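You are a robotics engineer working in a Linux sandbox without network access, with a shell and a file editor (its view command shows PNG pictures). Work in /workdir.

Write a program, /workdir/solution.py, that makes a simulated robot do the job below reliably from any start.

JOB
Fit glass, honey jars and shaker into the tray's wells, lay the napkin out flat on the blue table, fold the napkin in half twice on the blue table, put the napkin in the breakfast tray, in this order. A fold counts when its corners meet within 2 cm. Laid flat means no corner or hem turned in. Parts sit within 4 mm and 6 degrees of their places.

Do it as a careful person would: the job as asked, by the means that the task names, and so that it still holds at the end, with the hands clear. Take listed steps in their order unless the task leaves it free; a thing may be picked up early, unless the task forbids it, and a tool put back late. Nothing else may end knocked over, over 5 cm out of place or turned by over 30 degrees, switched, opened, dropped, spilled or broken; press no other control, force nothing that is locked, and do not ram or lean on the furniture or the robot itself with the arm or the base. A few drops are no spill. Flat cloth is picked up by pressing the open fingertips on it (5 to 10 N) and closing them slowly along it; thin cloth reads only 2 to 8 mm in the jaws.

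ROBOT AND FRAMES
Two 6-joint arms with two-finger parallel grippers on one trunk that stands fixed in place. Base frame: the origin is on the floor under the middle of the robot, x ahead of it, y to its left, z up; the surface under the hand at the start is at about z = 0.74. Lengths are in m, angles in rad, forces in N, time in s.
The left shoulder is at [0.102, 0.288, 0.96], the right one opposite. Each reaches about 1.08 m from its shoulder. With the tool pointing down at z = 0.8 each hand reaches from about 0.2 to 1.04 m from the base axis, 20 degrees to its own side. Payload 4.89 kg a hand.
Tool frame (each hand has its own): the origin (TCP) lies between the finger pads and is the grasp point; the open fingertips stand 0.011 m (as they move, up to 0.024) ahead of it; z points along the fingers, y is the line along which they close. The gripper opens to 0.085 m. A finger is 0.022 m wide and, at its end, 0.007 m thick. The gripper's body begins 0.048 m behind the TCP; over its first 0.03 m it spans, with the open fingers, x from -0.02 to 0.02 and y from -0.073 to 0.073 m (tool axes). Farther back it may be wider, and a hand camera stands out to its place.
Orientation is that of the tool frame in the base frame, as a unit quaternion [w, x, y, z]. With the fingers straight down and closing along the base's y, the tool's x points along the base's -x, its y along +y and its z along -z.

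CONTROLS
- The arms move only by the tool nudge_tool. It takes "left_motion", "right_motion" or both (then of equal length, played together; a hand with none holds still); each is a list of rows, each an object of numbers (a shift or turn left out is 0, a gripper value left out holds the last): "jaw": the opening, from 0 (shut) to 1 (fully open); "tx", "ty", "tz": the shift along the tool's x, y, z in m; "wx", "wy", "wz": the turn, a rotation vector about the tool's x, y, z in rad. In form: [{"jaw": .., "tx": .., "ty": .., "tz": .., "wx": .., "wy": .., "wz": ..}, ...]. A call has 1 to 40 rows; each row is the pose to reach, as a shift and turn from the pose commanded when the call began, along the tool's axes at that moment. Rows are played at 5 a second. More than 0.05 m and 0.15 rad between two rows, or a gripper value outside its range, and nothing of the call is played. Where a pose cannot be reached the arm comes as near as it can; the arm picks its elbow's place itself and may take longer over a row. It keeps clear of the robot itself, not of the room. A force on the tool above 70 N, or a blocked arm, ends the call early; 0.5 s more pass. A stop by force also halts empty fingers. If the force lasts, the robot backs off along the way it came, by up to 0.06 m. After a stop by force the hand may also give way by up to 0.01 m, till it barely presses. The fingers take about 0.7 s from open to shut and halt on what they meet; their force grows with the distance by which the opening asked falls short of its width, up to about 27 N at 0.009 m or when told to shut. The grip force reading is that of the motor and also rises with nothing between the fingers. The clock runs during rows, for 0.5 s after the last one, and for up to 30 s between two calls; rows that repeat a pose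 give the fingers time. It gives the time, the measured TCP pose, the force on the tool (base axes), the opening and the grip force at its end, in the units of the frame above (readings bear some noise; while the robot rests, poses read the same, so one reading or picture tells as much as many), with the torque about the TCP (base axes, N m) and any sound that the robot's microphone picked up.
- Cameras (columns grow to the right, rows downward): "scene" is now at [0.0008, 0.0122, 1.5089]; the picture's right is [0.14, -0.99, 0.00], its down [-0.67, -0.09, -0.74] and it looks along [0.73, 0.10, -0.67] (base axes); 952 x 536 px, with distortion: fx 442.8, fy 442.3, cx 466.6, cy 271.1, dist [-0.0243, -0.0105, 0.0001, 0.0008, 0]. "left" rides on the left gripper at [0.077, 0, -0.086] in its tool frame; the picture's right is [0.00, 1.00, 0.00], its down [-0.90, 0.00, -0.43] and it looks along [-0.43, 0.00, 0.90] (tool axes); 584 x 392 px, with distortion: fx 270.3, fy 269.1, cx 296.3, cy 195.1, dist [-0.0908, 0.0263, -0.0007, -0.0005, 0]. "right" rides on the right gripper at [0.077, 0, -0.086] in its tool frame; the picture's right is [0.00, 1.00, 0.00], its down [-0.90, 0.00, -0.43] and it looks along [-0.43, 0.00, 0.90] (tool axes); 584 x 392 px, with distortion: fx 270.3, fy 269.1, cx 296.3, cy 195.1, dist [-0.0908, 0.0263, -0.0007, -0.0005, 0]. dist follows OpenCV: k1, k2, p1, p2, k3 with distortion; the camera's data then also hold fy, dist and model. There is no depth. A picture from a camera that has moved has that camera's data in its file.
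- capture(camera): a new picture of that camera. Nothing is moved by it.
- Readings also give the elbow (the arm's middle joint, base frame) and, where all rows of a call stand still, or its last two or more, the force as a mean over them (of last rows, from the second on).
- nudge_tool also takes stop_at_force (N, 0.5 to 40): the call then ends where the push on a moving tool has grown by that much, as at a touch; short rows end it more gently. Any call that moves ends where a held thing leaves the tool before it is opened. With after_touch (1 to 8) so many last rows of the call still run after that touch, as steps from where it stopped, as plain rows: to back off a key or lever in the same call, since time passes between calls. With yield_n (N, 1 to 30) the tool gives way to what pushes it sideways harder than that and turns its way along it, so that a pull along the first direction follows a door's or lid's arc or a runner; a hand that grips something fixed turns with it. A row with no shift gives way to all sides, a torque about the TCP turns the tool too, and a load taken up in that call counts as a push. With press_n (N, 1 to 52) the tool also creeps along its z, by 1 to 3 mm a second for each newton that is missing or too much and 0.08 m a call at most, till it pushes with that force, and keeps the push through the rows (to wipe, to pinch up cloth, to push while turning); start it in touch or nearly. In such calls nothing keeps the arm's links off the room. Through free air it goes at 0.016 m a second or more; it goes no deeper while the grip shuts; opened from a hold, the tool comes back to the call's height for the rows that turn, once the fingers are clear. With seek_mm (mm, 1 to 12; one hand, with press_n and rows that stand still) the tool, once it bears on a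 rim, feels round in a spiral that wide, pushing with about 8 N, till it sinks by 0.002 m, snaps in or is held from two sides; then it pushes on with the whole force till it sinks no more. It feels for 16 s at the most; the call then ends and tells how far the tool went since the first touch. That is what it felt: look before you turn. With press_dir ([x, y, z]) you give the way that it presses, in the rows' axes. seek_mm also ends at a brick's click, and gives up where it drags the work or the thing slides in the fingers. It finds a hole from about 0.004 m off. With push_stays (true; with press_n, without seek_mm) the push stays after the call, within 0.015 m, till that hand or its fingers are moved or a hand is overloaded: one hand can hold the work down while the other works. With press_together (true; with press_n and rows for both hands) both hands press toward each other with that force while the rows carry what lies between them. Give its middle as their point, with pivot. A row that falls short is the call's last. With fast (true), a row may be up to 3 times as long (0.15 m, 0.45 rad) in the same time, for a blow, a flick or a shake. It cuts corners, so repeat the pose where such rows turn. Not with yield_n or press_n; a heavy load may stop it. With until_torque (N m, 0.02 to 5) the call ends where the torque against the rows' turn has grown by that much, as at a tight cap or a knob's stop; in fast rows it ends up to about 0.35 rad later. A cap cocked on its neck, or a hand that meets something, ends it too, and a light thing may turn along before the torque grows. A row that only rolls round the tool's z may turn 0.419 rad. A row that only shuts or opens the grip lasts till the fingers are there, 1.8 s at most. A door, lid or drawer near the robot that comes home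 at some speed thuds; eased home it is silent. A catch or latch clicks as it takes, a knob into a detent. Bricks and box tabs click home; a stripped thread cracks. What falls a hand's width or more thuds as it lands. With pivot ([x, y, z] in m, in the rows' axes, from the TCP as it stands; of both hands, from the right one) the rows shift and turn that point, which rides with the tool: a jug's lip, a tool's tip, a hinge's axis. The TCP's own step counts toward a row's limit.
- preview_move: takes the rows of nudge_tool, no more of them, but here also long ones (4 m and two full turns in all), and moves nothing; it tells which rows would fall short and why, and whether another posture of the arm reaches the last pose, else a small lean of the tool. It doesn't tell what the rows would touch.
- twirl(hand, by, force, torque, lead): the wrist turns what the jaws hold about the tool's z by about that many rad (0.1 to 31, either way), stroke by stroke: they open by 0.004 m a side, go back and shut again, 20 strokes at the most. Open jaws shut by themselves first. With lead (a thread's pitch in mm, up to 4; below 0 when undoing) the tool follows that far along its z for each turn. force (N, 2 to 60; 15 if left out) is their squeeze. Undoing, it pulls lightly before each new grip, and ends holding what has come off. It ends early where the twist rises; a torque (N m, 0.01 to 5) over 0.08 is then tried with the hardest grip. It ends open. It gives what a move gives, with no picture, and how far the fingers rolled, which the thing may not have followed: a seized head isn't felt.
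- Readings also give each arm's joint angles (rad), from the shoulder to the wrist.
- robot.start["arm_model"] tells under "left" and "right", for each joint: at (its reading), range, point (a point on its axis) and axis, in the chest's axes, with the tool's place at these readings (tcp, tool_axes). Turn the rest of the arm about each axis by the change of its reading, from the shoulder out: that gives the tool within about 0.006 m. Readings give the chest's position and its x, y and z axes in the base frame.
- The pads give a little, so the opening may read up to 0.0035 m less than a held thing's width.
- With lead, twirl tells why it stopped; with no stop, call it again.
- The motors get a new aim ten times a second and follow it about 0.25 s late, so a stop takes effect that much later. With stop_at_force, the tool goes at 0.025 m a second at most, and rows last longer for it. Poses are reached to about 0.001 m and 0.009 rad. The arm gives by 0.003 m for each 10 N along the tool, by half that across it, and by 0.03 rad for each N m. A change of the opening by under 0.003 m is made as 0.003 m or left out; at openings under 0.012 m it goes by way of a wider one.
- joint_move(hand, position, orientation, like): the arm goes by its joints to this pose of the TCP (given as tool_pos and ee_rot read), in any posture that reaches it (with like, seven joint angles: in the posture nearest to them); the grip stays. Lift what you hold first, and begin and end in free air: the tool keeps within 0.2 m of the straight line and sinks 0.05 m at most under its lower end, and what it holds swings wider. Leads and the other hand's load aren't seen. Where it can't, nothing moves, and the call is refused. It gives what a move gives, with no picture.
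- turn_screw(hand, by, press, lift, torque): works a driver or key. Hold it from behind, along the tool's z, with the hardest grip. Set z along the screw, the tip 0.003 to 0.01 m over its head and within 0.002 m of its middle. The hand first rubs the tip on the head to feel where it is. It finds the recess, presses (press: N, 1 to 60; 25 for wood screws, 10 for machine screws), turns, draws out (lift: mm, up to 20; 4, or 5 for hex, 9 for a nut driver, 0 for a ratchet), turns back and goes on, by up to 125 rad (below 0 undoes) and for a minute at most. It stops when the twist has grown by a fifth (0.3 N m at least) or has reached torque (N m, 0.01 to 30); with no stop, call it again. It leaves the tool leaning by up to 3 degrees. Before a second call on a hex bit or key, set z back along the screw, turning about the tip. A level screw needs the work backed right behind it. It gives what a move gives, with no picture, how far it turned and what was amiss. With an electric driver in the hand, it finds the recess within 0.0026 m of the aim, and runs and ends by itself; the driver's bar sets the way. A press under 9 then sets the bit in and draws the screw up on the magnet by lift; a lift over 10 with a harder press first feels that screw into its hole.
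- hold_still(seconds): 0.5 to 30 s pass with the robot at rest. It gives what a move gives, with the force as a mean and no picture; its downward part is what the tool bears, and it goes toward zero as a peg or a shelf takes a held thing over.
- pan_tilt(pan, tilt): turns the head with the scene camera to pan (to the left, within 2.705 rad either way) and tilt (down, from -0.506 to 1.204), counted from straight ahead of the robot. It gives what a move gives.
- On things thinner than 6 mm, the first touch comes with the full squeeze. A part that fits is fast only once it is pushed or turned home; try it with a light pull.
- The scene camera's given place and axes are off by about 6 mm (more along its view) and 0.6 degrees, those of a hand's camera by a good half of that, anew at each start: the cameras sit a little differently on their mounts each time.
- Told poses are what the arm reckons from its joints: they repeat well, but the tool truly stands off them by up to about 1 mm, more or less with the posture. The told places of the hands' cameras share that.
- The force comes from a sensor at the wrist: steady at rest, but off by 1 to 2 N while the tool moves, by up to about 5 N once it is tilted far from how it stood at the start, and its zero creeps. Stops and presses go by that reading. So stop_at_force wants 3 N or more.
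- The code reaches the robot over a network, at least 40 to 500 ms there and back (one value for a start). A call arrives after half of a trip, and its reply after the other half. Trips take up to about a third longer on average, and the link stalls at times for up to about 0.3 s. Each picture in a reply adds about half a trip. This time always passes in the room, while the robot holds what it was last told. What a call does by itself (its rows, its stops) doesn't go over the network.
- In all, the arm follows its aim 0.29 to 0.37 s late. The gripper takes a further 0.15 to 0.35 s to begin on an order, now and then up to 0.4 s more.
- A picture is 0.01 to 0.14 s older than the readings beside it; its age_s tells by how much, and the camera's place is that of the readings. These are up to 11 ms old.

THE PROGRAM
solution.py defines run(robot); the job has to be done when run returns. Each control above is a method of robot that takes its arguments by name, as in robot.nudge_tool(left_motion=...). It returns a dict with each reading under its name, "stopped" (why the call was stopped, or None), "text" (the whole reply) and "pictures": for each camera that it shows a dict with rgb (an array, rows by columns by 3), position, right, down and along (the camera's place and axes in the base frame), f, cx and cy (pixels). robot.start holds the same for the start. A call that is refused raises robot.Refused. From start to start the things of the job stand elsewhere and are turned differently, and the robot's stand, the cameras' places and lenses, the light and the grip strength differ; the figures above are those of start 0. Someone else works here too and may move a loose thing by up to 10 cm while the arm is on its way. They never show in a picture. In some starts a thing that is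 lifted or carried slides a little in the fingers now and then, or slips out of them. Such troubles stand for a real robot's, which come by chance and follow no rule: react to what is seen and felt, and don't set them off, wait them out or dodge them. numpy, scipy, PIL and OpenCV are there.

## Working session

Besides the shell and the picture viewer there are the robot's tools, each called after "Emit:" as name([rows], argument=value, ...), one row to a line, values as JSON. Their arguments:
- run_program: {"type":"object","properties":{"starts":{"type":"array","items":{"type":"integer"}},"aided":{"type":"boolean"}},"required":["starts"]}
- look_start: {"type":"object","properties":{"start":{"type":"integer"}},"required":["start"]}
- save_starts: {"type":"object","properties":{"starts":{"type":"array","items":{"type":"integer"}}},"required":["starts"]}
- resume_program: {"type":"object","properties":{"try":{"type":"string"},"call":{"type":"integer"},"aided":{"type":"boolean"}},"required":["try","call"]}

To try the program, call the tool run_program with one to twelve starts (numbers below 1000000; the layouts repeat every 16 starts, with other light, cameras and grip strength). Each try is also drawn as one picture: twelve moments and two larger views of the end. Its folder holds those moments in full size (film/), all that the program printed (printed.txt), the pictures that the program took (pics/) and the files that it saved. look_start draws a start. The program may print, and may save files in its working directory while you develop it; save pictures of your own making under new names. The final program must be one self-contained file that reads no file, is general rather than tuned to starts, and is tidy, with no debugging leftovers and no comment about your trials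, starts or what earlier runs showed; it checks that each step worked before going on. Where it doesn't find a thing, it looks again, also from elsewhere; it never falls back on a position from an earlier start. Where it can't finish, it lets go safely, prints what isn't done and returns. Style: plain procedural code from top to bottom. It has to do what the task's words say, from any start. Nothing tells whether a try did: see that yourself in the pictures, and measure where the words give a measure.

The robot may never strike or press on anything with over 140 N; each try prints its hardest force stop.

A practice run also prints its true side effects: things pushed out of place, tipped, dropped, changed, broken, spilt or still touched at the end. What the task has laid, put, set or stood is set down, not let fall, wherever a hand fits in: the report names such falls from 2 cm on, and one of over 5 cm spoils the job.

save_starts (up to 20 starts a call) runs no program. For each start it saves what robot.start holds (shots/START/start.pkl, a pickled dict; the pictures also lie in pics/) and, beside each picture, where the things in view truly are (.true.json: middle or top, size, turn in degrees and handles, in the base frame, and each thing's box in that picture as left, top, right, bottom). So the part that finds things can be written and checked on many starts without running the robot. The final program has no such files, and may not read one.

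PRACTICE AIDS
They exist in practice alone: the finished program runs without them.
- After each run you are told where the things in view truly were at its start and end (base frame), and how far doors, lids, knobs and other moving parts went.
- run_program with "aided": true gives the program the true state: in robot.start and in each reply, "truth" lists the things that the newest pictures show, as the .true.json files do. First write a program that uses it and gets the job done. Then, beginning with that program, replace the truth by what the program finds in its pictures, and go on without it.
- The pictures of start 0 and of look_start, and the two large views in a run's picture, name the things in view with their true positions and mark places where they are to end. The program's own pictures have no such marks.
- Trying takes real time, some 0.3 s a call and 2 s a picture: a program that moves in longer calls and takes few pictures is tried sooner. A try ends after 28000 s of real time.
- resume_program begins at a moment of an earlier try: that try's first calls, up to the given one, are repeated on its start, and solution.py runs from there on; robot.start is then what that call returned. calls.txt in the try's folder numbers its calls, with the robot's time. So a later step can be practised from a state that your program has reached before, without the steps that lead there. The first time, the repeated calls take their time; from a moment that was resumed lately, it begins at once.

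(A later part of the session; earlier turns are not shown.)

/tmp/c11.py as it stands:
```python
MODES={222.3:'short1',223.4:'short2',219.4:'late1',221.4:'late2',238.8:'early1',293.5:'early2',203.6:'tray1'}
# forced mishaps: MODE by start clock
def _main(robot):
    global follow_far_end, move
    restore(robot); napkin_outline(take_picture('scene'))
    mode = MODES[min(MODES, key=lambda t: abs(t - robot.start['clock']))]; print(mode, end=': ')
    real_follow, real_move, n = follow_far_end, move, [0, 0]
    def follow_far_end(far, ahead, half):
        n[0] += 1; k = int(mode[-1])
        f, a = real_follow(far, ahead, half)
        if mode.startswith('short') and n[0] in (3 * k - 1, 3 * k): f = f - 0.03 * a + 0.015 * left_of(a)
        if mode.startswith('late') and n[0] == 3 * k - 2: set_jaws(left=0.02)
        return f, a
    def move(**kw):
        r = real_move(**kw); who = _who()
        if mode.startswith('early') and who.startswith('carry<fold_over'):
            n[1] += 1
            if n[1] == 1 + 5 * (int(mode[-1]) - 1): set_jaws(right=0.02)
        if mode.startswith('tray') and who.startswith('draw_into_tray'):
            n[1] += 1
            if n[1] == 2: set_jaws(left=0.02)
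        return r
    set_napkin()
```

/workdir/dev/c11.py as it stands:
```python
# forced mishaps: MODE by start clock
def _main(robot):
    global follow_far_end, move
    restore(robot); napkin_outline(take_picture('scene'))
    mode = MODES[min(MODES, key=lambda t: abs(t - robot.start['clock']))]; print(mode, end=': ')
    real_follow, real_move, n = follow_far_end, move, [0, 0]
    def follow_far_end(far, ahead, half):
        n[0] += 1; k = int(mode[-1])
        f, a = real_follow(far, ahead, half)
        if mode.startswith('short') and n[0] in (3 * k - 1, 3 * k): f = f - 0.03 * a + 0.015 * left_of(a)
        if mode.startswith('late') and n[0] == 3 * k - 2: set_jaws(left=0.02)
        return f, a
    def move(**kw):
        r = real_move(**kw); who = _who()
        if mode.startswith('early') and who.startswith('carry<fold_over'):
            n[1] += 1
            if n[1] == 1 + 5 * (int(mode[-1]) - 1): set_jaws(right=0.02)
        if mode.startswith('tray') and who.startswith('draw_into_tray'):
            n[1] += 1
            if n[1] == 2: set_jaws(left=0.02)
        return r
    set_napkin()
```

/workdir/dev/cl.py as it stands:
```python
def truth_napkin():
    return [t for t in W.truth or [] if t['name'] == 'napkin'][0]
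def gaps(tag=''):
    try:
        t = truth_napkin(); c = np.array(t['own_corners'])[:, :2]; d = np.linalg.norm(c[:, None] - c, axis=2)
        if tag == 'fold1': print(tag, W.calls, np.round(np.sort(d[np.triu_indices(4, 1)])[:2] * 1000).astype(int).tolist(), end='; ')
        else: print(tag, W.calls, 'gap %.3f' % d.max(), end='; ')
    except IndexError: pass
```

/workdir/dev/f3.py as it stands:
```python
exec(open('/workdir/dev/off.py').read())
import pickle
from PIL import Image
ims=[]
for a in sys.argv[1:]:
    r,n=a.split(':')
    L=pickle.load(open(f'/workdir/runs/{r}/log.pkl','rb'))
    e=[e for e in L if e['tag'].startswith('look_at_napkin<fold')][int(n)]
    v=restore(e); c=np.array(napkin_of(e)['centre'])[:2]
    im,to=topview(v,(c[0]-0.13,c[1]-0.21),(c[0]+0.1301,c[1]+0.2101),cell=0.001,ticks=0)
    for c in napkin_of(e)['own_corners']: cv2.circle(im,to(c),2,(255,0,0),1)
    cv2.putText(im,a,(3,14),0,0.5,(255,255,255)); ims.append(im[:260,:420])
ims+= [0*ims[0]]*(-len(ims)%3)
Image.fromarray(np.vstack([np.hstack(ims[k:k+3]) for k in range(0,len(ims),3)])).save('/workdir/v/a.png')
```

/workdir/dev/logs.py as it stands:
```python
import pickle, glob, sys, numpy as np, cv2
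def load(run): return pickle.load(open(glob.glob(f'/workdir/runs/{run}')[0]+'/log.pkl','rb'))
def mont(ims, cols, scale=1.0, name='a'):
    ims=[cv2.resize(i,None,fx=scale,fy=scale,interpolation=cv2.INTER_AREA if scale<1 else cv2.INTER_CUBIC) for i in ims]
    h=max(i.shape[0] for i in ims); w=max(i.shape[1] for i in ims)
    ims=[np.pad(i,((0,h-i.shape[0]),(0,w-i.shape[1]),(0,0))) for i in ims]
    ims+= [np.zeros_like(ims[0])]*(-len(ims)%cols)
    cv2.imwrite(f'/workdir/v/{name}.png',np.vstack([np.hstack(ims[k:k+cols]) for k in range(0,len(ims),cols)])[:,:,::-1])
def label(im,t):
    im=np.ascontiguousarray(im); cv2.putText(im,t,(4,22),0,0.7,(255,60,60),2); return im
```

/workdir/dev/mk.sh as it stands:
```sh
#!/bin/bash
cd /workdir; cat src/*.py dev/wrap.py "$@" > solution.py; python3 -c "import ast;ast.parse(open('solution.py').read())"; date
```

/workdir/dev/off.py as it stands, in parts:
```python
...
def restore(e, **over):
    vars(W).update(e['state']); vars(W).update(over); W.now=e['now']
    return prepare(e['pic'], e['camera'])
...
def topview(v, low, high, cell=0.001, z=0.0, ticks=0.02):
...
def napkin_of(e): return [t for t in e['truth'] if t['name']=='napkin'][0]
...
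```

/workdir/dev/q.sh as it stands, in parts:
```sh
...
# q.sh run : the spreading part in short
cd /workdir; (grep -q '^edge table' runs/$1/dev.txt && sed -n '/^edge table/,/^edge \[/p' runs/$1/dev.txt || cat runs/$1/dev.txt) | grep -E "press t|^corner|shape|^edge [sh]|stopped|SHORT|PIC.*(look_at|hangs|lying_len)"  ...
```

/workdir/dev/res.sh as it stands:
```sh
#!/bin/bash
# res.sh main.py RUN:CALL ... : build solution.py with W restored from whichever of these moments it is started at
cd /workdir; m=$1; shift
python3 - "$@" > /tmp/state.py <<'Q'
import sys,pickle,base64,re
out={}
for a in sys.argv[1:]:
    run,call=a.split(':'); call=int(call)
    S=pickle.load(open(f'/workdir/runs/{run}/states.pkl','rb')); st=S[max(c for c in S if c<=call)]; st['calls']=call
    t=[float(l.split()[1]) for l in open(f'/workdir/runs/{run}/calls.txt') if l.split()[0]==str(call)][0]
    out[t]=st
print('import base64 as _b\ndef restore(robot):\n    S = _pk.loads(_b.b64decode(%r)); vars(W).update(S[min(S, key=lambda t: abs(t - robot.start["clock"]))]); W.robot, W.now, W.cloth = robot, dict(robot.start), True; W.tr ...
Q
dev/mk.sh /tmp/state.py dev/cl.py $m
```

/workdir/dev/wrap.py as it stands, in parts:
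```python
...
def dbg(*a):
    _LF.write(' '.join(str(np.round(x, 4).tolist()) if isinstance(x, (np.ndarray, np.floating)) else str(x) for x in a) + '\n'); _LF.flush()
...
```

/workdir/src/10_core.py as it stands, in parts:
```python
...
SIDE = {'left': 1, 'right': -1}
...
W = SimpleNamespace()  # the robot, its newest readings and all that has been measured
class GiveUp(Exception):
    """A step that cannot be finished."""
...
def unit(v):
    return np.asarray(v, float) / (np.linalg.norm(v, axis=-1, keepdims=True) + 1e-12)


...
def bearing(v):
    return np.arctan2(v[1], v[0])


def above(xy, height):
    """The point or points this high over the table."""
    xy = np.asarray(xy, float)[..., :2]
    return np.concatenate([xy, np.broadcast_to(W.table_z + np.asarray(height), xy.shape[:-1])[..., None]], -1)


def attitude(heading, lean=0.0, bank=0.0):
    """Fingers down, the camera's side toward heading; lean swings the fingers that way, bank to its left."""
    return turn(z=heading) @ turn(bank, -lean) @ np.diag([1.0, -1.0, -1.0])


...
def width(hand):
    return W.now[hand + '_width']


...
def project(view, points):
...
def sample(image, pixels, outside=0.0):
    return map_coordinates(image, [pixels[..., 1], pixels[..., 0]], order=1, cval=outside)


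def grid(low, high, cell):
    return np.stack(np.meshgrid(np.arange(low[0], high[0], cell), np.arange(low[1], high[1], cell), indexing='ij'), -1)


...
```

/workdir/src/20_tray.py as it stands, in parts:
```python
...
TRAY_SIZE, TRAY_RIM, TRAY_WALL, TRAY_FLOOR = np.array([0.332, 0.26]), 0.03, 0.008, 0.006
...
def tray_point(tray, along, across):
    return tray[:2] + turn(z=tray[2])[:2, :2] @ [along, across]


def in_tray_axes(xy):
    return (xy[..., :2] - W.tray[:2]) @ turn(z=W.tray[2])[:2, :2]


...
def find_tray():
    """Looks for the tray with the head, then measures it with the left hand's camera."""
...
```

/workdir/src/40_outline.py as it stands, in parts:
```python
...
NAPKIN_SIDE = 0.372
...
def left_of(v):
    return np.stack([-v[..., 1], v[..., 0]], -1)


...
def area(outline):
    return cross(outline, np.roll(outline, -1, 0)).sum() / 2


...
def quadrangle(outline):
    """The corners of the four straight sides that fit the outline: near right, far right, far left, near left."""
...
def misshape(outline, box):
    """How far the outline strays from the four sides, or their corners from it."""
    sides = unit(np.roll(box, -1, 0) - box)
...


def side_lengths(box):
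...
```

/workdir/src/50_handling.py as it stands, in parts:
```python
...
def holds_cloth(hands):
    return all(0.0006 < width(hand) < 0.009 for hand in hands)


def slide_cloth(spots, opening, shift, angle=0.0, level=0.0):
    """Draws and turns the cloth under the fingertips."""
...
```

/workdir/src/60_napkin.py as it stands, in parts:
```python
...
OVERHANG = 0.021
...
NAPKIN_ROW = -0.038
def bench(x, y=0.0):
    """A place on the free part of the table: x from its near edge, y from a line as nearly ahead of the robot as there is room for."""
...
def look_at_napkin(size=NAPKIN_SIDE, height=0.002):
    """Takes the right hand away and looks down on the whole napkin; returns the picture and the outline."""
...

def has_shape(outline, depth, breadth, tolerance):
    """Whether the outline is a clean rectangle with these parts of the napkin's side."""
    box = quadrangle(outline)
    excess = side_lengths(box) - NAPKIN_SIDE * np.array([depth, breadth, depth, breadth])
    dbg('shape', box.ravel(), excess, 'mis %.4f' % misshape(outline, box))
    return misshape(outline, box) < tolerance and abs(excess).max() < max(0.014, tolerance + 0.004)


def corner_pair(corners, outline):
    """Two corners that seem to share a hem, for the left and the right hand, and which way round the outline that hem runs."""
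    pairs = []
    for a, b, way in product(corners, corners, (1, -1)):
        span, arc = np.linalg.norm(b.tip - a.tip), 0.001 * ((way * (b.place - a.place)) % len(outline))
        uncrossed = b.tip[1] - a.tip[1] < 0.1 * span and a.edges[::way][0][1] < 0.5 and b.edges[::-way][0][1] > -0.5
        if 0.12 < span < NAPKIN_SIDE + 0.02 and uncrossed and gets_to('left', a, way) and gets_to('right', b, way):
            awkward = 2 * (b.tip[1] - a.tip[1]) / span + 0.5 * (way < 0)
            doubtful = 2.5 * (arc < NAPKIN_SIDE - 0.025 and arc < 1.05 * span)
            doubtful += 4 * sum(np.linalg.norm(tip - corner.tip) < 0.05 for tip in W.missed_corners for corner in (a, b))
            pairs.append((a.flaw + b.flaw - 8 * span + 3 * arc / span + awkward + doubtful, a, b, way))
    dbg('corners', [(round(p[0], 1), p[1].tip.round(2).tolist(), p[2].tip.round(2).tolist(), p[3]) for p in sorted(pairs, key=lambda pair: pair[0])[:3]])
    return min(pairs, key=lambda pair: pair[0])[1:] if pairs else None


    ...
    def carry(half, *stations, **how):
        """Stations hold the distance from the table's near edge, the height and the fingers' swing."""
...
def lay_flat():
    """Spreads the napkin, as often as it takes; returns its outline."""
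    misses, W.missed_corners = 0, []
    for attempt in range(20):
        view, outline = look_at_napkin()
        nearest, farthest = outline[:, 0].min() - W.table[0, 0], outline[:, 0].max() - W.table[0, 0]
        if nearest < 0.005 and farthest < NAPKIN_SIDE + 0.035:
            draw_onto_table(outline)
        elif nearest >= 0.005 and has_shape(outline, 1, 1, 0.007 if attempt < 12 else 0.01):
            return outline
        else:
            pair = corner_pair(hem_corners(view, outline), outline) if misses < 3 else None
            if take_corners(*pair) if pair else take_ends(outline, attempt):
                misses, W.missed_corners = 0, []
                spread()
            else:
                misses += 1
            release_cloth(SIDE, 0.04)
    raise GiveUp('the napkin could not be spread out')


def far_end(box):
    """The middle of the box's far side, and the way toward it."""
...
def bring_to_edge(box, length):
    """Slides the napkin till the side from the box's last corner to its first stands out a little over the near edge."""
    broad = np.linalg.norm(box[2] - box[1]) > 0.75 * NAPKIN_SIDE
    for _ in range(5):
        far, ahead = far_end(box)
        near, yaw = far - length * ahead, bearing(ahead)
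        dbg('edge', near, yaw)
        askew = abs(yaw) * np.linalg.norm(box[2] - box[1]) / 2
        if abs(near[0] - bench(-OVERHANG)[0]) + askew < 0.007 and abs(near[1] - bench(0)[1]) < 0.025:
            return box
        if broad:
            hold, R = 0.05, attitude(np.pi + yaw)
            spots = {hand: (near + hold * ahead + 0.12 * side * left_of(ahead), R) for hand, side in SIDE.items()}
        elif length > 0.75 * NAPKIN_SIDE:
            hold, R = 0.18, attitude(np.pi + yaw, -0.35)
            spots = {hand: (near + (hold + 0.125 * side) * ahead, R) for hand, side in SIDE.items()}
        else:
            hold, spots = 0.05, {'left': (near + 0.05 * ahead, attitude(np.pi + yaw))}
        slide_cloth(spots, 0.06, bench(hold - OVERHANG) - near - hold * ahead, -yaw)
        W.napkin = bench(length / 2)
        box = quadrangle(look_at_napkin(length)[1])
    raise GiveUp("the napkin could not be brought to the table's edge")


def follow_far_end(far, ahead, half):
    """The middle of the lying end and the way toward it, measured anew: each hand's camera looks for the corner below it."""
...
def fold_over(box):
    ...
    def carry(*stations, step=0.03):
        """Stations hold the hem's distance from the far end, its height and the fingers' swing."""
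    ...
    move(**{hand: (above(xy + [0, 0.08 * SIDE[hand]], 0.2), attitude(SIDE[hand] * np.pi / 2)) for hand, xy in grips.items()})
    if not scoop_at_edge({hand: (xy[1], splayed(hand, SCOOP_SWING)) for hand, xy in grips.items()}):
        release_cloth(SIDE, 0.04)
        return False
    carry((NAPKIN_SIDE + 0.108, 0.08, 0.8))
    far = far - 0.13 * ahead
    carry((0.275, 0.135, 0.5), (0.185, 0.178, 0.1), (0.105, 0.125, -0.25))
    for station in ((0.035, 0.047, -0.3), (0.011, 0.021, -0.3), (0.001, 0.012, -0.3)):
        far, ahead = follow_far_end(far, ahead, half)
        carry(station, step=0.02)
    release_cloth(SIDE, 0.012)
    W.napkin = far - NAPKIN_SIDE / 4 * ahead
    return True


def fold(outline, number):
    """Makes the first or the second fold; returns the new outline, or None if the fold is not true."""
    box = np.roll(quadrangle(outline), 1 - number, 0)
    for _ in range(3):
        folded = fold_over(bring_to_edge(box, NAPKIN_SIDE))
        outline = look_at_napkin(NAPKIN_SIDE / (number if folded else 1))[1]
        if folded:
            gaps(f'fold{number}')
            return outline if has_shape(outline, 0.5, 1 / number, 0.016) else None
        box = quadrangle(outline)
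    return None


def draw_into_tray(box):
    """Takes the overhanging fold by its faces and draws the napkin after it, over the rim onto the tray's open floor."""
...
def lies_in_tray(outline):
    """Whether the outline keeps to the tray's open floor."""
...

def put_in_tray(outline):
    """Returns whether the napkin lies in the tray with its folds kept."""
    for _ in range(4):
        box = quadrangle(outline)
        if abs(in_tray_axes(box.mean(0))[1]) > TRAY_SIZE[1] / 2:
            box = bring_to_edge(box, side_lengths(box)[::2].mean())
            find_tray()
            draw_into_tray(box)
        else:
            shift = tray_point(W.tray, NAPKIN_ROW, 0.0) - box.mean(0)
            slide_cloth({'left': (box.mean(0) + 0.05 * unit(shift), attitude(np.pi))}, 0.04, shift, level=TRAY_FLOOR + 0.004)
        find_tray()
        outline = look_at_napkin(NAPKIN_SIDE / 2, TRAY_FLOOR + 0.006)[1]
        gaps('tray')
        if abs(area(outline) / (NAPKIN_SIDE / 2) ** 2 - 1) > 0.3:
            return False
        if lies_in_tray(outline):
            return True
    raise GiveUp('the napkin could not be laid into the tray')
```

```bash
cd /workdir && python3 - <<'Q'
import glob,re
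out=[]
for d in sorted(glob.glob('/workdir/runs/041*')+glob.glob('/workdir/runs/05[13-9]*')):
    s=[]
    for l in open(d+'/dev.txt'):
        if 'nudge 8 scoop_at_edge' in l and 'w 0.06' not in l or re.search(r'\d+ (draw_into_tray)',l) and re.search(r'w 0\.0[01]',l) and False: s.append('/'.join(str(round(float(x)*1e4)) for x in re.findall(r' w ([\d.]+)',l)))
    out.append(d[-11:-8]+':'+d[-2:]+' '+' '.join(s))
print('; '.join(out))
Q
python3 - <<'Q'
exec(open('/workdir/dev/off.py').read())
import pickle
from PIL import Image
L=pickle.load(open('/workdir/runs/054_start28/log.pkl','rb'))
ims=[np.array(Image.fromarray(L[i]['pic']['rgb']).resize((438,294))) for i in (18,23,25,30)]
Image.fromarray(np.hstack([im[:, 60:380] for im in ims])).save('/workdir/v/a.png')
Q
```

```text
041:16 16/16 19/26 32; 041:17 15/15 20/20 32; 041:19 16/16 19/19 32; 041:20 16/16 21/21 37; 041:21 16/16 21/21 32; 041:22 17/17 24/19 36; 041:23 18/18 21/24 28; 041:24 15/15 20/20 27; 051:25 15/15 19/23 34; 051:26 14/14 25/25 36; 051:27 16/16 20/20 28; 051:28 15/15 20/20 28; 051:29 16/16 20/23 29; 051:30 16/16 20/24 32; 051:31 15/15 24/24 36; 051:32 17/17 25/20 31; 051:33 15/19 19/25 31; 051:34 16/16 21/21 32; 051:35 16/16 19/19 32; 051:36 16/16 32/24 32; 053:27 16/16 24/20 32; 054:28 15/15 20/20 120 32; 055:29 16/16 23/20 32; 056:31 15/15 24/20 15/15 20/20 36; 057:33 ; 058:35 16/16 24/19 32; 059:36 16/16 20/24 32 32
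```

View /workdir/v/a.png

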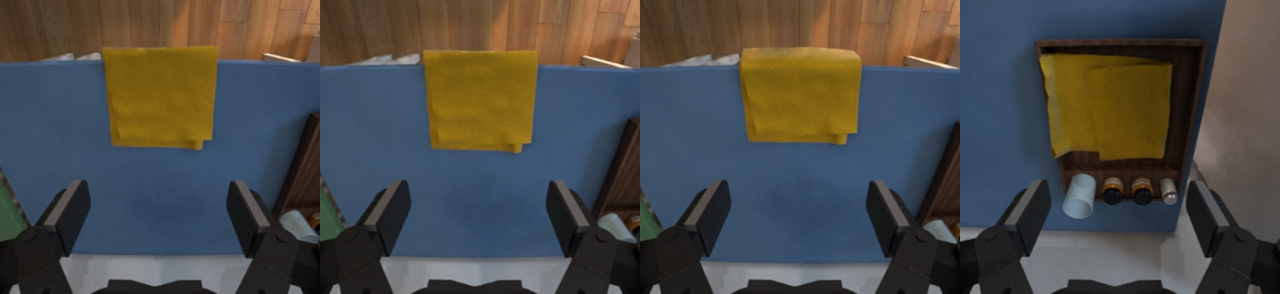

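```bash
cd /workdir && python3 - <<'Q'
p='src/50_handling.py'; s=open(p).read()
s=s.replace("0.0006 < width(hand) < 0.009","0.0006 < width(hand) < 0.015")
open(p,'w').write(s)

p='src/60_napkin.py'; s=open(p).read()
old=s[s.index("def has_shape"):s.index("def corner_pair")]
new='''def lies_flat(outline, tolerance):
    """Whether the outline is the napkin's whole square, with no corner or hem turned in."""
    box = quadrangle(outline)
    dbg('shape', box.ravel(), side_lengths(box) - NAPKIN_SIDE, 'mis %.4f' % misshape(outline, box))
    return misshape(outline, box) < tolerance and abs(side_lengths(box) - NAPKIN_SIDE).max() < 0.014


def fold_is_true(view, outline, number):
    """Whether the napkin is a clean rectangle of the size that this fold gives, with no ridge across its top."""
    box = quadrangle(outline)
    excess = side_lengths(box) - NAPKIN_SIDE / np.array([2, number, 2, number])
    (far, ahead), half = far_end(box), NAPKIN_SIDE / number / 2
    top = far + grid((0.01, 0.012 - half), (NAPKIN_SIDE / 2 - 0.035, half - 0.012), 0.002) @ np.array([-ahead, left_of(ahead)])
    shading = cv2.GaussianBlur(sample(view.colour[..., 0], project(view, above(top, 0.003))), (0, 0), 0.8)
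    ridges = (np.hypot(*np.gradient(shading)) > 0.05).sum() * 0.002 ** 2
    dbg('shape', box.ravel(), excess, 'mis %.4f' % misshape(outline, box), 'ridges %.5f' % ridges)
    return misshape(outline, box) < 0.0125 and (abs(excess) < [0.011, 0.017, 0.011, 0.017]).all() and ridges < 0.001


'''
s=s.replace(old,new)
s=s.replace("has_shape(outline, 1, 1, 0.007 if attempt < 12 else 0.01)","lies_flat(outline, 0.007 if attempt < 12 else 0.01)")
s=s.replace("""        outline = look_at_napkin(NAPKIN_SIDE / (number if folded else 1))[1]
""","""        view, outline = look_at_napkin(NAPKIN_SIDE / (number if folded else 1))
""")
s=s.replace("has_shape(outline, 0.5, 1 / number, 0.016)","fold_is_true(view, outline, number)")
old=s[s.index("    for _ in range(5):\n        far, ahead = far_end(box)"):s.index("        W.napkin = bench(length / 2)")]
new='''    for attempt in range(6):
        far, ahead = far_end(box)
        near, yaw = far - length * ahead, bearing(ahead)
        dbg('edge', near, yaw)
        miss, askew = near - bench(-OVERHANG), abs(yaw) * np.linalg.norm(box[2] - box[1]) / 2
        if abs(miss[0]) + askew < 0.007 + 0.002 * max(attempt - 1, 0) and abs(miss[1]) < 0.025:
            return box
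        hold = 0.05 if miss[0] > 0 else length - 0.07  # cloth can be drawn but not pushed
        if broad:
            R = attitude(np.pi + yaw, -0.35 * (hold > 0.05))
            spots = {hand: (near + hold * ahead + 0.12 * side * left_of(ahead), R) for hand, side in SIDE.items()}
        elif length > 0.75 * NAPKIN_SIDE:
            hold, R = 0.18, attitude(np.pi + yaw, -0.35)
            spots = {hand: (near + (hold + 0.125 * side) * ahead, R) for hand, side in SIDE.items()}
        else:
            spots = {'left': (near + hold * ahead, attitude(np.pi + yaw))}
        slide_cloth(spots, 0.06, bench(hold - OVERHANG) - near - hold * ahead, -yaw)
'''
s=s.replace(old,new)
old=s[s.index("def put_in_tray"):]
new='''def put_in_tray(outline):
    """Lays the napkin in the tray; returns False if its folds came open while it was still clear of the tray."""
    for _ in range(4):
        box = quadrangle(outline)
        if abs(in_tray_axes(box.mean(0))[1]) > TRAY_SIZE[1] / 2:
            box = bring_to_edge(box, NAPKIN_SIDE / 2)
            find_tray()
            draw_into_tray(box)
        else:
            shift = tray_point(W.tray, NAPKIN_ROW, 0.0) - box.mean(0)
            slide_cloth({'left': (box.mean(0) + 0.05 * unit(shift), attitude(np.pi))}, 0.04, shift, level=TRAY_FLOOR + 0.004)
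        find_tray()
        outline = look_at_napkin(NAPKIN_SIDE / 2, TRAY_FLOOR + 0.006)[1]
        gaps('tray')
        folds_kept = abs(area(outline) / (NAPKIN_SIDE / 2) ** 2 - 1) < 0.3
        if folds_kept and lies_in_tray(outline):
            return True
        if not folds_kept:
            if in_tray_axes(outline)[:, 1].max() < -TRAY_SIZE[1] / 2 - 0.05:
                return False
            raise GiveUp('the folds came open at the tray')
    raise GiveUp('the napkin could not be laid into the tray')
'''
s=s.replace(old,new)
open(p,'w').write(s)
Q
(echo "MODES={222.3:'short1',223.4:'none1',219.4:'late1',221.4:'late2',238.8:'early1',293.5:'early2',203.6:'tray1'}"; cat dev/c11.py) > /tmp/c11.py && dev/res.sh /tmp/c11.py 051_start27:139 051_start28:140 051_start29:137 051_start31:140 051_start33:146 051_start35:148 051_start36:137
```

```text
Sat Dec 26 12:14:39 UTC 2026
```

Emit:
resume_program(try="051_start27", call=139, aided=true)

```text
start 27: the program ran to its end; ended at 358 s after 73 calls; force stops 0; side effects: none; picture: runs/060_start27/film.png
truly, at the start (base frame, m): breakfast tray middle [0.807, 0.425, 0.755], turned -180.0 degrees; juice glass middle [0.916, 0.215, 0.783], turned -68.0 degrees; honey jar middle [0.751, 0.196, 0.77], turned -76.0 degrees; honey jar middle [0.927, 0.135, 0.77], turned -78.0 degrees; salt shaker middle [0.861, 0.067, 0.773], turned -66.0 degrees; napkin middle [0.823, -0.12, 0.759], its own corners [[0.855, -0.084, 0.74], [0.915, -0.179, 0.743], [0.846, -0.227, 0.741], [0.706, -0.003, 0.742]], 25% lying open; blue table top [0.89, 0.1, 0.74], turned 0.0 degrees; breakfast tray top [0.769, 0.424, 0.746], turned -180.0 degrees
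truly, at the end (base frame, m): breakfast tray middle [0.807, 0.425, 0.755], turned -180.0 degrees; juice glass middle [0.929, 0.339, 0.789], turned -60.0 degrees; honey jar middle [0.928, 0.406, 0.776], turned -111.0 degrees; honey jar middle [0.928, 0.467, 0.776], turned -110.0 degrees; salt shaker middle [0.926, 0.523, 0.779], turned 32.0 degrees; napkin middle [0.77, 0.431, 0.75], its own corners [[0.672, 0.34, 0.747], [0.666, 0.349, 0.747], [0.834, 0.414, 0.748], [0.751, 0.333, 0.751]], 25% lying open; blue table top [0.89, 0.1, 0.74], turned 0.0 degrees; breakfast tray top [0.769, 0.424, 0.746], turned -180.0 degrees
truly, parts that move: back right burner knob turns from 0 (shut) to 180 (open) degrees: 0 at the start, 0 to 0 on the way, 0 at the end
short1: flat 142; fold1 166 [51, 82]; fold2 190 gap 0.180; tray 212 gap 0.180;
```

Emit:
resume_program(try="051_start29", call=137, aided=true)

```text
start 29: the program ran to its end; ended at 1882 s after 731 calls; force stops 0; side effects: none; picture: runs/061_start29/film.png
truly, at the start (base frame, m): breakfast tray middle [0.82, 0.413, 0.755], turned -176.0 degrees; juice glass middle [0.926, 0.216, 0.783], turned -89.0 degrees; honey jar middle [0.819, 0.229, 0.77], turned -86.0 degrees; honey jar middle [0.906, 0.118, 0.77], turned -108.0 degrees; salt shaker middle [0.758, 0.17, 0.773], turned -61.0 degrees; napkin middle [0.823, -0.12, 0.759], its own corners [[0.855, -0.084, 0.74], [0.915, -0.179, 0.743], [0.846, -0.227, 0.741], [0.706, -0.003, 0.742]], 25% lying open; blue table top [0.89, 0.1, 0.74], turned 0.0 degrees; breakfast tray top [0.782, 0.41, 0.746], turned -176.0 degrees
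truly, at the end (base frame, m): breakfast tray middle [0.82, 0.413, 0.755], turned -176.0 degrees; juice glass middle [0.947, 0.334, 0.789], turned -84.0 degrees; honey jar middle [0.942, 0.4, 0.776], turned -81.0 degrees; honey jar middle [0.937, 0.461, 0.776], turned -137.0 degrees; salt shaker middle [0.934, 0.518, 0.779], turned 25.0 degrees; napkin middle [0.854, -0.013, 0.744], its own corners [[0.87, 0.142, 0.755], [0.984, 0.17, 0.752], [0.999, -0.19, 0.741], [0.832, -0.19, 0.748]], 64% lying open; blue table top [0.89, 0.1, 0.74], turned 0.0 degrees; breakfast tray top [0.782, 0.41, 0.746], turned -176.0 degrees
late1: flat 140; fold1 165 [6, 98]; flat 418; fold1 442 [12, 25]; fold2 466 gap 0.216; GIVEUP the napkin could not be spread out
```

Emit:
resume_program(try="051_start33", call=146, aided=true)

```text
start 33: the program ran to its end; ended at 302 s after 40 calls; force stops 0; side effects: napkin on the floor; picture: runs/062_start33/film.png
truly, at the start (base frame, m): breakfast tray middle [0.824, 0.42, 0.755], turned -180.0 degrees; juice glass middle [0.888, 0.234, 0.783], turned -92.0 degrees; honey jar middle [0.807, 0.241, 0.77], turned -82.0 degrees; honey jar middle [0.872, 0.114, 0.77], turned -109.0 degrees; salt shaker middle [0.797, 0.173, 0.773], turned -79.0 degrees; napkin middle [0.823, -0.12, 0.759], its own corners [[0.855, -0.084, 0.74], [0.915, -0.179, 0.743], [0.846, -0.227, 0.741], [0.706, -0.003, 0.742]], 25% lying open; blue table top [0.89, 0.1, 0.74], turned 0.0 degrees; breakfast tray top [0.786, 0.42, 0.746], turned -180.0 degrees
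truly, at the end (base frame, m): breakfast tray middle [0.879, 0.401, 0.755], turned 180.0 degrees; juice glass middle [1.0, 0.315, 0.789], turned -86.0 degrees; honey jar middle [1.0, 0.381, 0.776], turned -105.0 degrees; honey jar middle [1.0, 0.442, 0.776], turned -143.0 degrees; salt shaker middle [1.0, 0.498, 0.779], turned -62.0 degrees; napkin middle [0.551, 0.157, 0.017], its own corners [[0.679, 0.18, 0.017], [0.598, 0.2, 0.0], [0.591, 0.114, 0.001], [0.411, 0.138, 0.001]], 24% lying open; blue table top [0.89, 0.1, 0.74], turned 0.0 degrees; breakfast tray top [0.841, 0.402, 0.746], turned 180.0 degrees
truly, parts that move: back right burner knob turns from 0 (shut) to 180 (open) degrees: 0 at the start, 0 to 0 on the way, 0 at the end
early1: flat 149; GIVEUP the napkin was not found
```

Emit:
resume_program(try="051_start35", call=148, aided=true)

```text
start 35: the program ran to its end; ended at 1128 s after 351 calls; force stops 0; side effects: none; picture: runs/063_start35/film.png
truly, at the start (base frame, m): breakfast tray middle [0.87, 0.425, 0.755], turned 179.0 degrees; juice glass middle [0.891, 0.237, 0.783], turned -89.0 degrees; honey jar middle [0.82, 0.222, 0.77], turned -90.0 degrees; honey jar middle [0.905, 0.093, 0.77], turned -81.0 degrees; salt shaker middle [0.785, 0.137, 0.773], turned -116.0 degrees; napkin middle [0.823, -0.12, 0.759], its own corners [[0.855, -0.084, 0.74], [0.915, -0.179, 0.743], [0.846, -0.227, 0.741], [0.706, -0.003, 0.742]], 25% lying open; blue table top [0.89, 0.1, 0.74], turned 0.0 degrees; breakfast tray top [0.832, 0.425, 0.746], turned 179.0 degrees
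truly, at the end (base frame, m): breakfast tray middle [0.947, 0.445, 0.755], turned 179.0 degrees; juice glass middle [1.068, 0.358, 0.789], turned -83.0 degrees; honey jar middle [1.068, 0.425, 0.776], turned -107.0 degrees; honey jar middle [1.069, 0.486, 0.776], turned -63.0 degrees; salt shaker middle [1.068, 0.542, 0.779], turned -87.0 degrees; napkin middle [0.906, 0.444, 0.748], its own corners [[0.81, 0.354, 0.747], [0.817, 0.355, 0.748], [0.82, 0.355, 0.75], [0.821, 0.355, 0.751]], 26% lying open; blue table top [0.89, 0.1, 0.74], turned 0.0 degrees; breakfast tray top [0.909, 0.446, 0.746], turned 179.0 degrees
early2: flat 151; fold1 175 [1, 8]; fold2 200 gap 0.226; flat 424; fold1 448 [2, 7]; fold2 477 gap 0.012; tray 499 gap 0.011;
```

```bash
cd /workdir; ls -ld --time-style=full-iso runs/05[2-9]_start{27,28,29,31,33,35,36,48} runs/06* 2>/dev/null | awk '{print $7,$9}' | cut -c1-8,19-; for r in 060_start27 061_start29 062_start33; do echo $r; grep -E "ridges" runs/$r/dev.txt | sed -E 's/^shape \[[^]]*\]//; s/, /,/g; s/0\././g' | head -5 | cut -c1-120; done; grep -E "^edge|stopped|carry|scoop" runs/062_start33/dev.txt | sed -E 's/, /,/g; s/0\././g; s/nudge //' | cut -c1-130 | head -22;  python3 dev/f3.py 060_start27:0 060_start27:1 061_start29:1 061_start29:2 063_start35:2 063_start35:3
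```

```text
09:22:39 runs/052_start48
09:42:50 runs/053_start27
10:38:12 runs/054_start28
10:49:34 runs/055_start29
11:29:56 runs/056_start31
11:39:20 runs/057_start33
11:55:41 runs/058_start35
12:10:40 runs/059_start36
12:27:20 runs/060_start27
13:45:20 runs/061_start29
13:52:05 runs/062_start33
14:20:49 runs/063_start35
060_start27
 [-.0047,-.0013,-.0019,.007] mis .0080 ridges .00002
 [-.0027,-.0011,.0065,.0026] mis .0105 ridges .00020
061_start29
 [.0022,-.0045,-.0111,.006] mis .0106 ridges .00267
 [-.0001,-.0018,-.0009,.0059] mis .0039 ridges .00000
 [-.0003,.003,.0019,.003] mis .0033 ridges .00212
062_start33
edge [.6188,-.001] .0014
edge [.5715,.0053] .0063
edge [.5779,.0045] -.0103
[161] 12 scoop_at_edge t 269.6  l [.5432,.1721,.74] w .0605 r [.5425,-.1621,.7408] w .0601 
[162] 10 scoop_at_edge t 272.5  l [.5867,.1712,.7766] w .0605 r [.5876,-.1623,.7761] w .0601 
[163] 8 scoop_at_edge t 274.9  l [.5737,.1716,.7502] w .0015 r [.5738,-.1619,.75] w .0015 
[164] 5 carry t 276.8  l [.4808,.1715,.8352] w .0015 r [.483,-.1617,.8349] w .0015 
[166] 11 carry t 282.1  l [.7139,.1709,.8886] w .0015 r [.7105,-.1641,.8887] w .0195 
edge far [.8199,.002] -.0103 {}
[169] 6 carry t 285.8  l [.7802,.1695,.81] w .0015 r [.7737,-.1644,.8106] w .0195 
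edge far [.8199,.002] -.0103 {}
[172] 2 carry t 287.7  l [.802,.1689,.7841] w .0015 r [.7951,-.1651,.7841] w .0195 
edge far [.8199,.002] -.0103 {'left': [.7858,.1756]}
[175] 2 carry t 289.7  l [.7743,.1587,.7759] w .0015 r [.7672,-.1745,.7752] w .0195 
```

View /workdir/v/a.png

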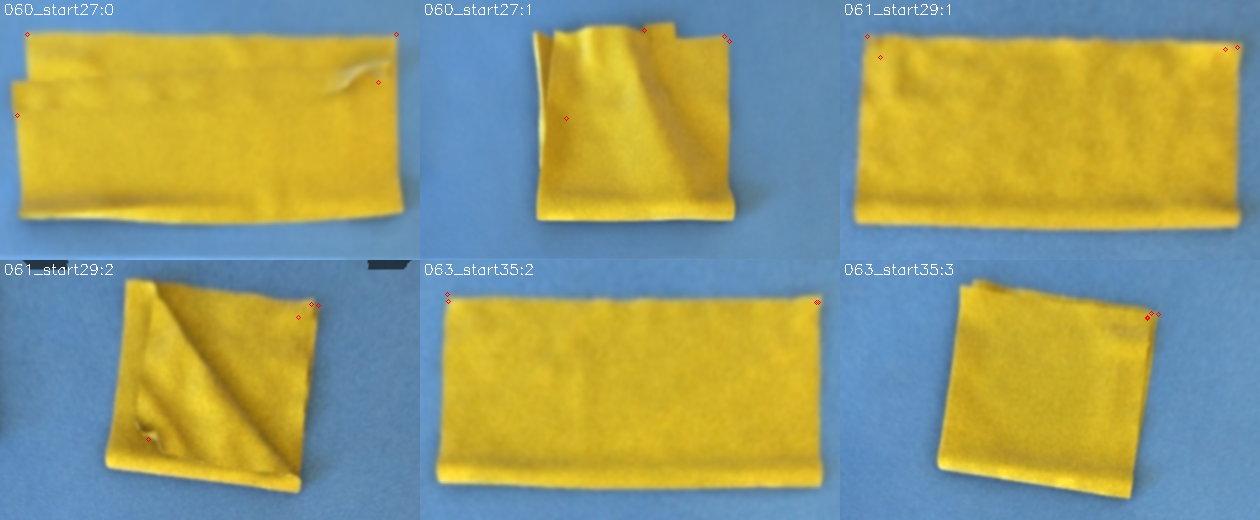

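```bash
cd /workdir && awk '/^\[41[0-9]\]/{f=1} f{print} /^\[443\]/{exit}' runs/061_start29/dev.txt | grep -vE "come_down|rise|look_at_napkin t|PIC.*right" | sed -E 's/, /,/g; s/0\././g; s/nudge //; s/napkin open//; s/<[a-z_<]*//; s/\{.press_n[^}]*\}//' | cut -c1-175 | tail -26; python3 - <<'Q'
exec(open('/workdir/dev/off.py').read())
import pickle
from PIL import Image
L=pickle.load(open('/workdir/runs/061_start29/log.pkl','rb'))
idx=[i for i,e in enumerate(L) if 410<=e['state']['calls']<=440 and e['tag'].startswith('look')][-2:]
ims=[]
for i in idx:
    v=restore(L[i]); im,to=topview(v,(0.56,-0.22),(1.02,0.22),cell=0.0011,ticks=0)
    for c in napkin_of(L[i])['own_corners']: cv2.circle(im,to(c),3,(255,0,0),1)
    ims.append(im)
Image.fromarray(np.hstack(ims)).save('/workdir/v/a.png')
Q
```

```text
[418] PIC 56 left look_at_napkin  .99 top .753 corners [[.994,.177,.741],[.623,.169,.741],[.626,-.2,.744],[.992,-.179,.751]]
shape [.6217,-.1973,.9973,-.1908,.9907,.177,.6191,.1772] [.0037,-.0041,-.0004,.0025] mis .0081
edge [.622,-.01] .0085
[420] 11 press t 883.8  l [.6293,.12,.7602] w .0608 r [.6299,-.1188,.7598] w .0605 
[423] PIC 57 left look_at_napkin  .97 top .753 corners [[.954,.183,.741],[.599,.168,.737],[.582,-.189,.735],[.949,-.175,.751]]
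edge [.5812,.0001] -.0039
[424] 12 fold_over t 892.3  l [.5833,.2467,.94] w .0852 r [.5795,-.2487,.9398] w .0848 
[425] 12 scoop_at_edge t 895.6  l [.5424,.1682,.7409] w .0605 r [.5415,-.1658,.7414] w .0601 
[426] 10 scoop_at_edge t 898.4  l [.5877,.1668,.7781] w .0605 r [.5865,-.1672,.7781] w .0601 
[427] 8 scoop_at_edge t 90.8  l [.5732,.1678,.7493] w .002 r [.5741,-.1674,.7487] w .0016 
[428] 5 carry t 902.6  l [.4801,.1682,.8375] w .002 r [.4801,-.1661,.8373] w .0016 
[429] 11 carry t 905.6  l [.7187,.1652,.8906] w .0016 r [.7168,-.1689,.8908] w .0016 
[430] PIC 58 left follow_far_end  .5 top .882 corners [[.828,.178,.741],[.712,.162,.861],[.715,-.19,.882],[.818,-.179,.751]]
edge far [.8232,-.0009] -.0039 {'left': [.8279,.1752],'right': [.8155,-.18]}
[432] 6 carry t 908.0  l [.7875,.1666,.8104] w .0016 r [.7748,-.1679,.8114] w .0016 
[433] PIC 60 left follow_far_end  .5 top .803 corners [[.828,.178,.741],[.779,.164,.783],[.772,-.189,.803],[.818,-.179,.751]]
edge far [.8217,-.0024] -.035 {'left': [.8281,.1746],'right': [.8153,-.1774]}
[435] 2 carry t 909.7  l [.8101,.1664,.7863] w .002 r [.7965,-.1679,.785] w .0016 
[436] PIC 62 left follow_far_end  .5 top .777 corners [[.828,.177,.741],[.801,.163,.758],[.793,-.189,.777],[.818,-.178,.752]]
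edge far [.8217,-.0014] -.0366 {'left': [.8274,.1756],'right': [.81,-.1804]}
[438] 1 carry t 911.2  l [.8178,.165,.7759] w .002 r [.8007,-.1692,.7763] w .0016 
[439] 1 set_jaws t 912.6  l [.8177,.165,.7755] w .012 r [.8007,-.1693,.7761] w .0116 
[440] 3 release_cloth t 914.0  l [.8281,.1649,.8703] w .012 r [.8108,-.1702,.8709] w .0116 
[442] PIC 64 left look_at_napkin  .51 top .756 corners [[.829,.177,.741],[.808,.164,.751],[.818,-.193,.751],[.816,-.181,.752]]
shape [.6352,-.1898,.8212,-.1928,.826,.1774,.6412,.188] [-.0001,-.0018,-.0009,.0059] mis .0039 ridges .00000
edge [.7282,-.1893] 1.5564
```

View /workdir/v/a.png

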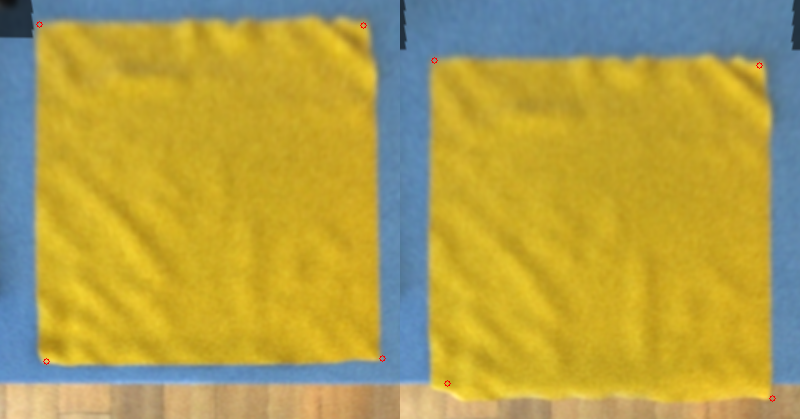

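```bash
cd /workdir && python3 - <<'Q'
p='src/60_napkin.py'; s=open(p).read()
s=s.replace("""        far, ahead = follow_far_end(far, ahead, half)
        carry(station, step=0.02)
""","""        if not holds_cloth(SIDE):
            carry((-0.15, 0.04, 0.4))  # draws a lost corner back onto the table
            break
        far, ahead = follow_far_end(far, ahead, half)
        carry(station, step=0.02)
""")
open(p,'w').write(s)
Q
dev/mk.sh dev/cl.py
```

```text
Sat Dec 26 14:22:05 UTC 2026
```

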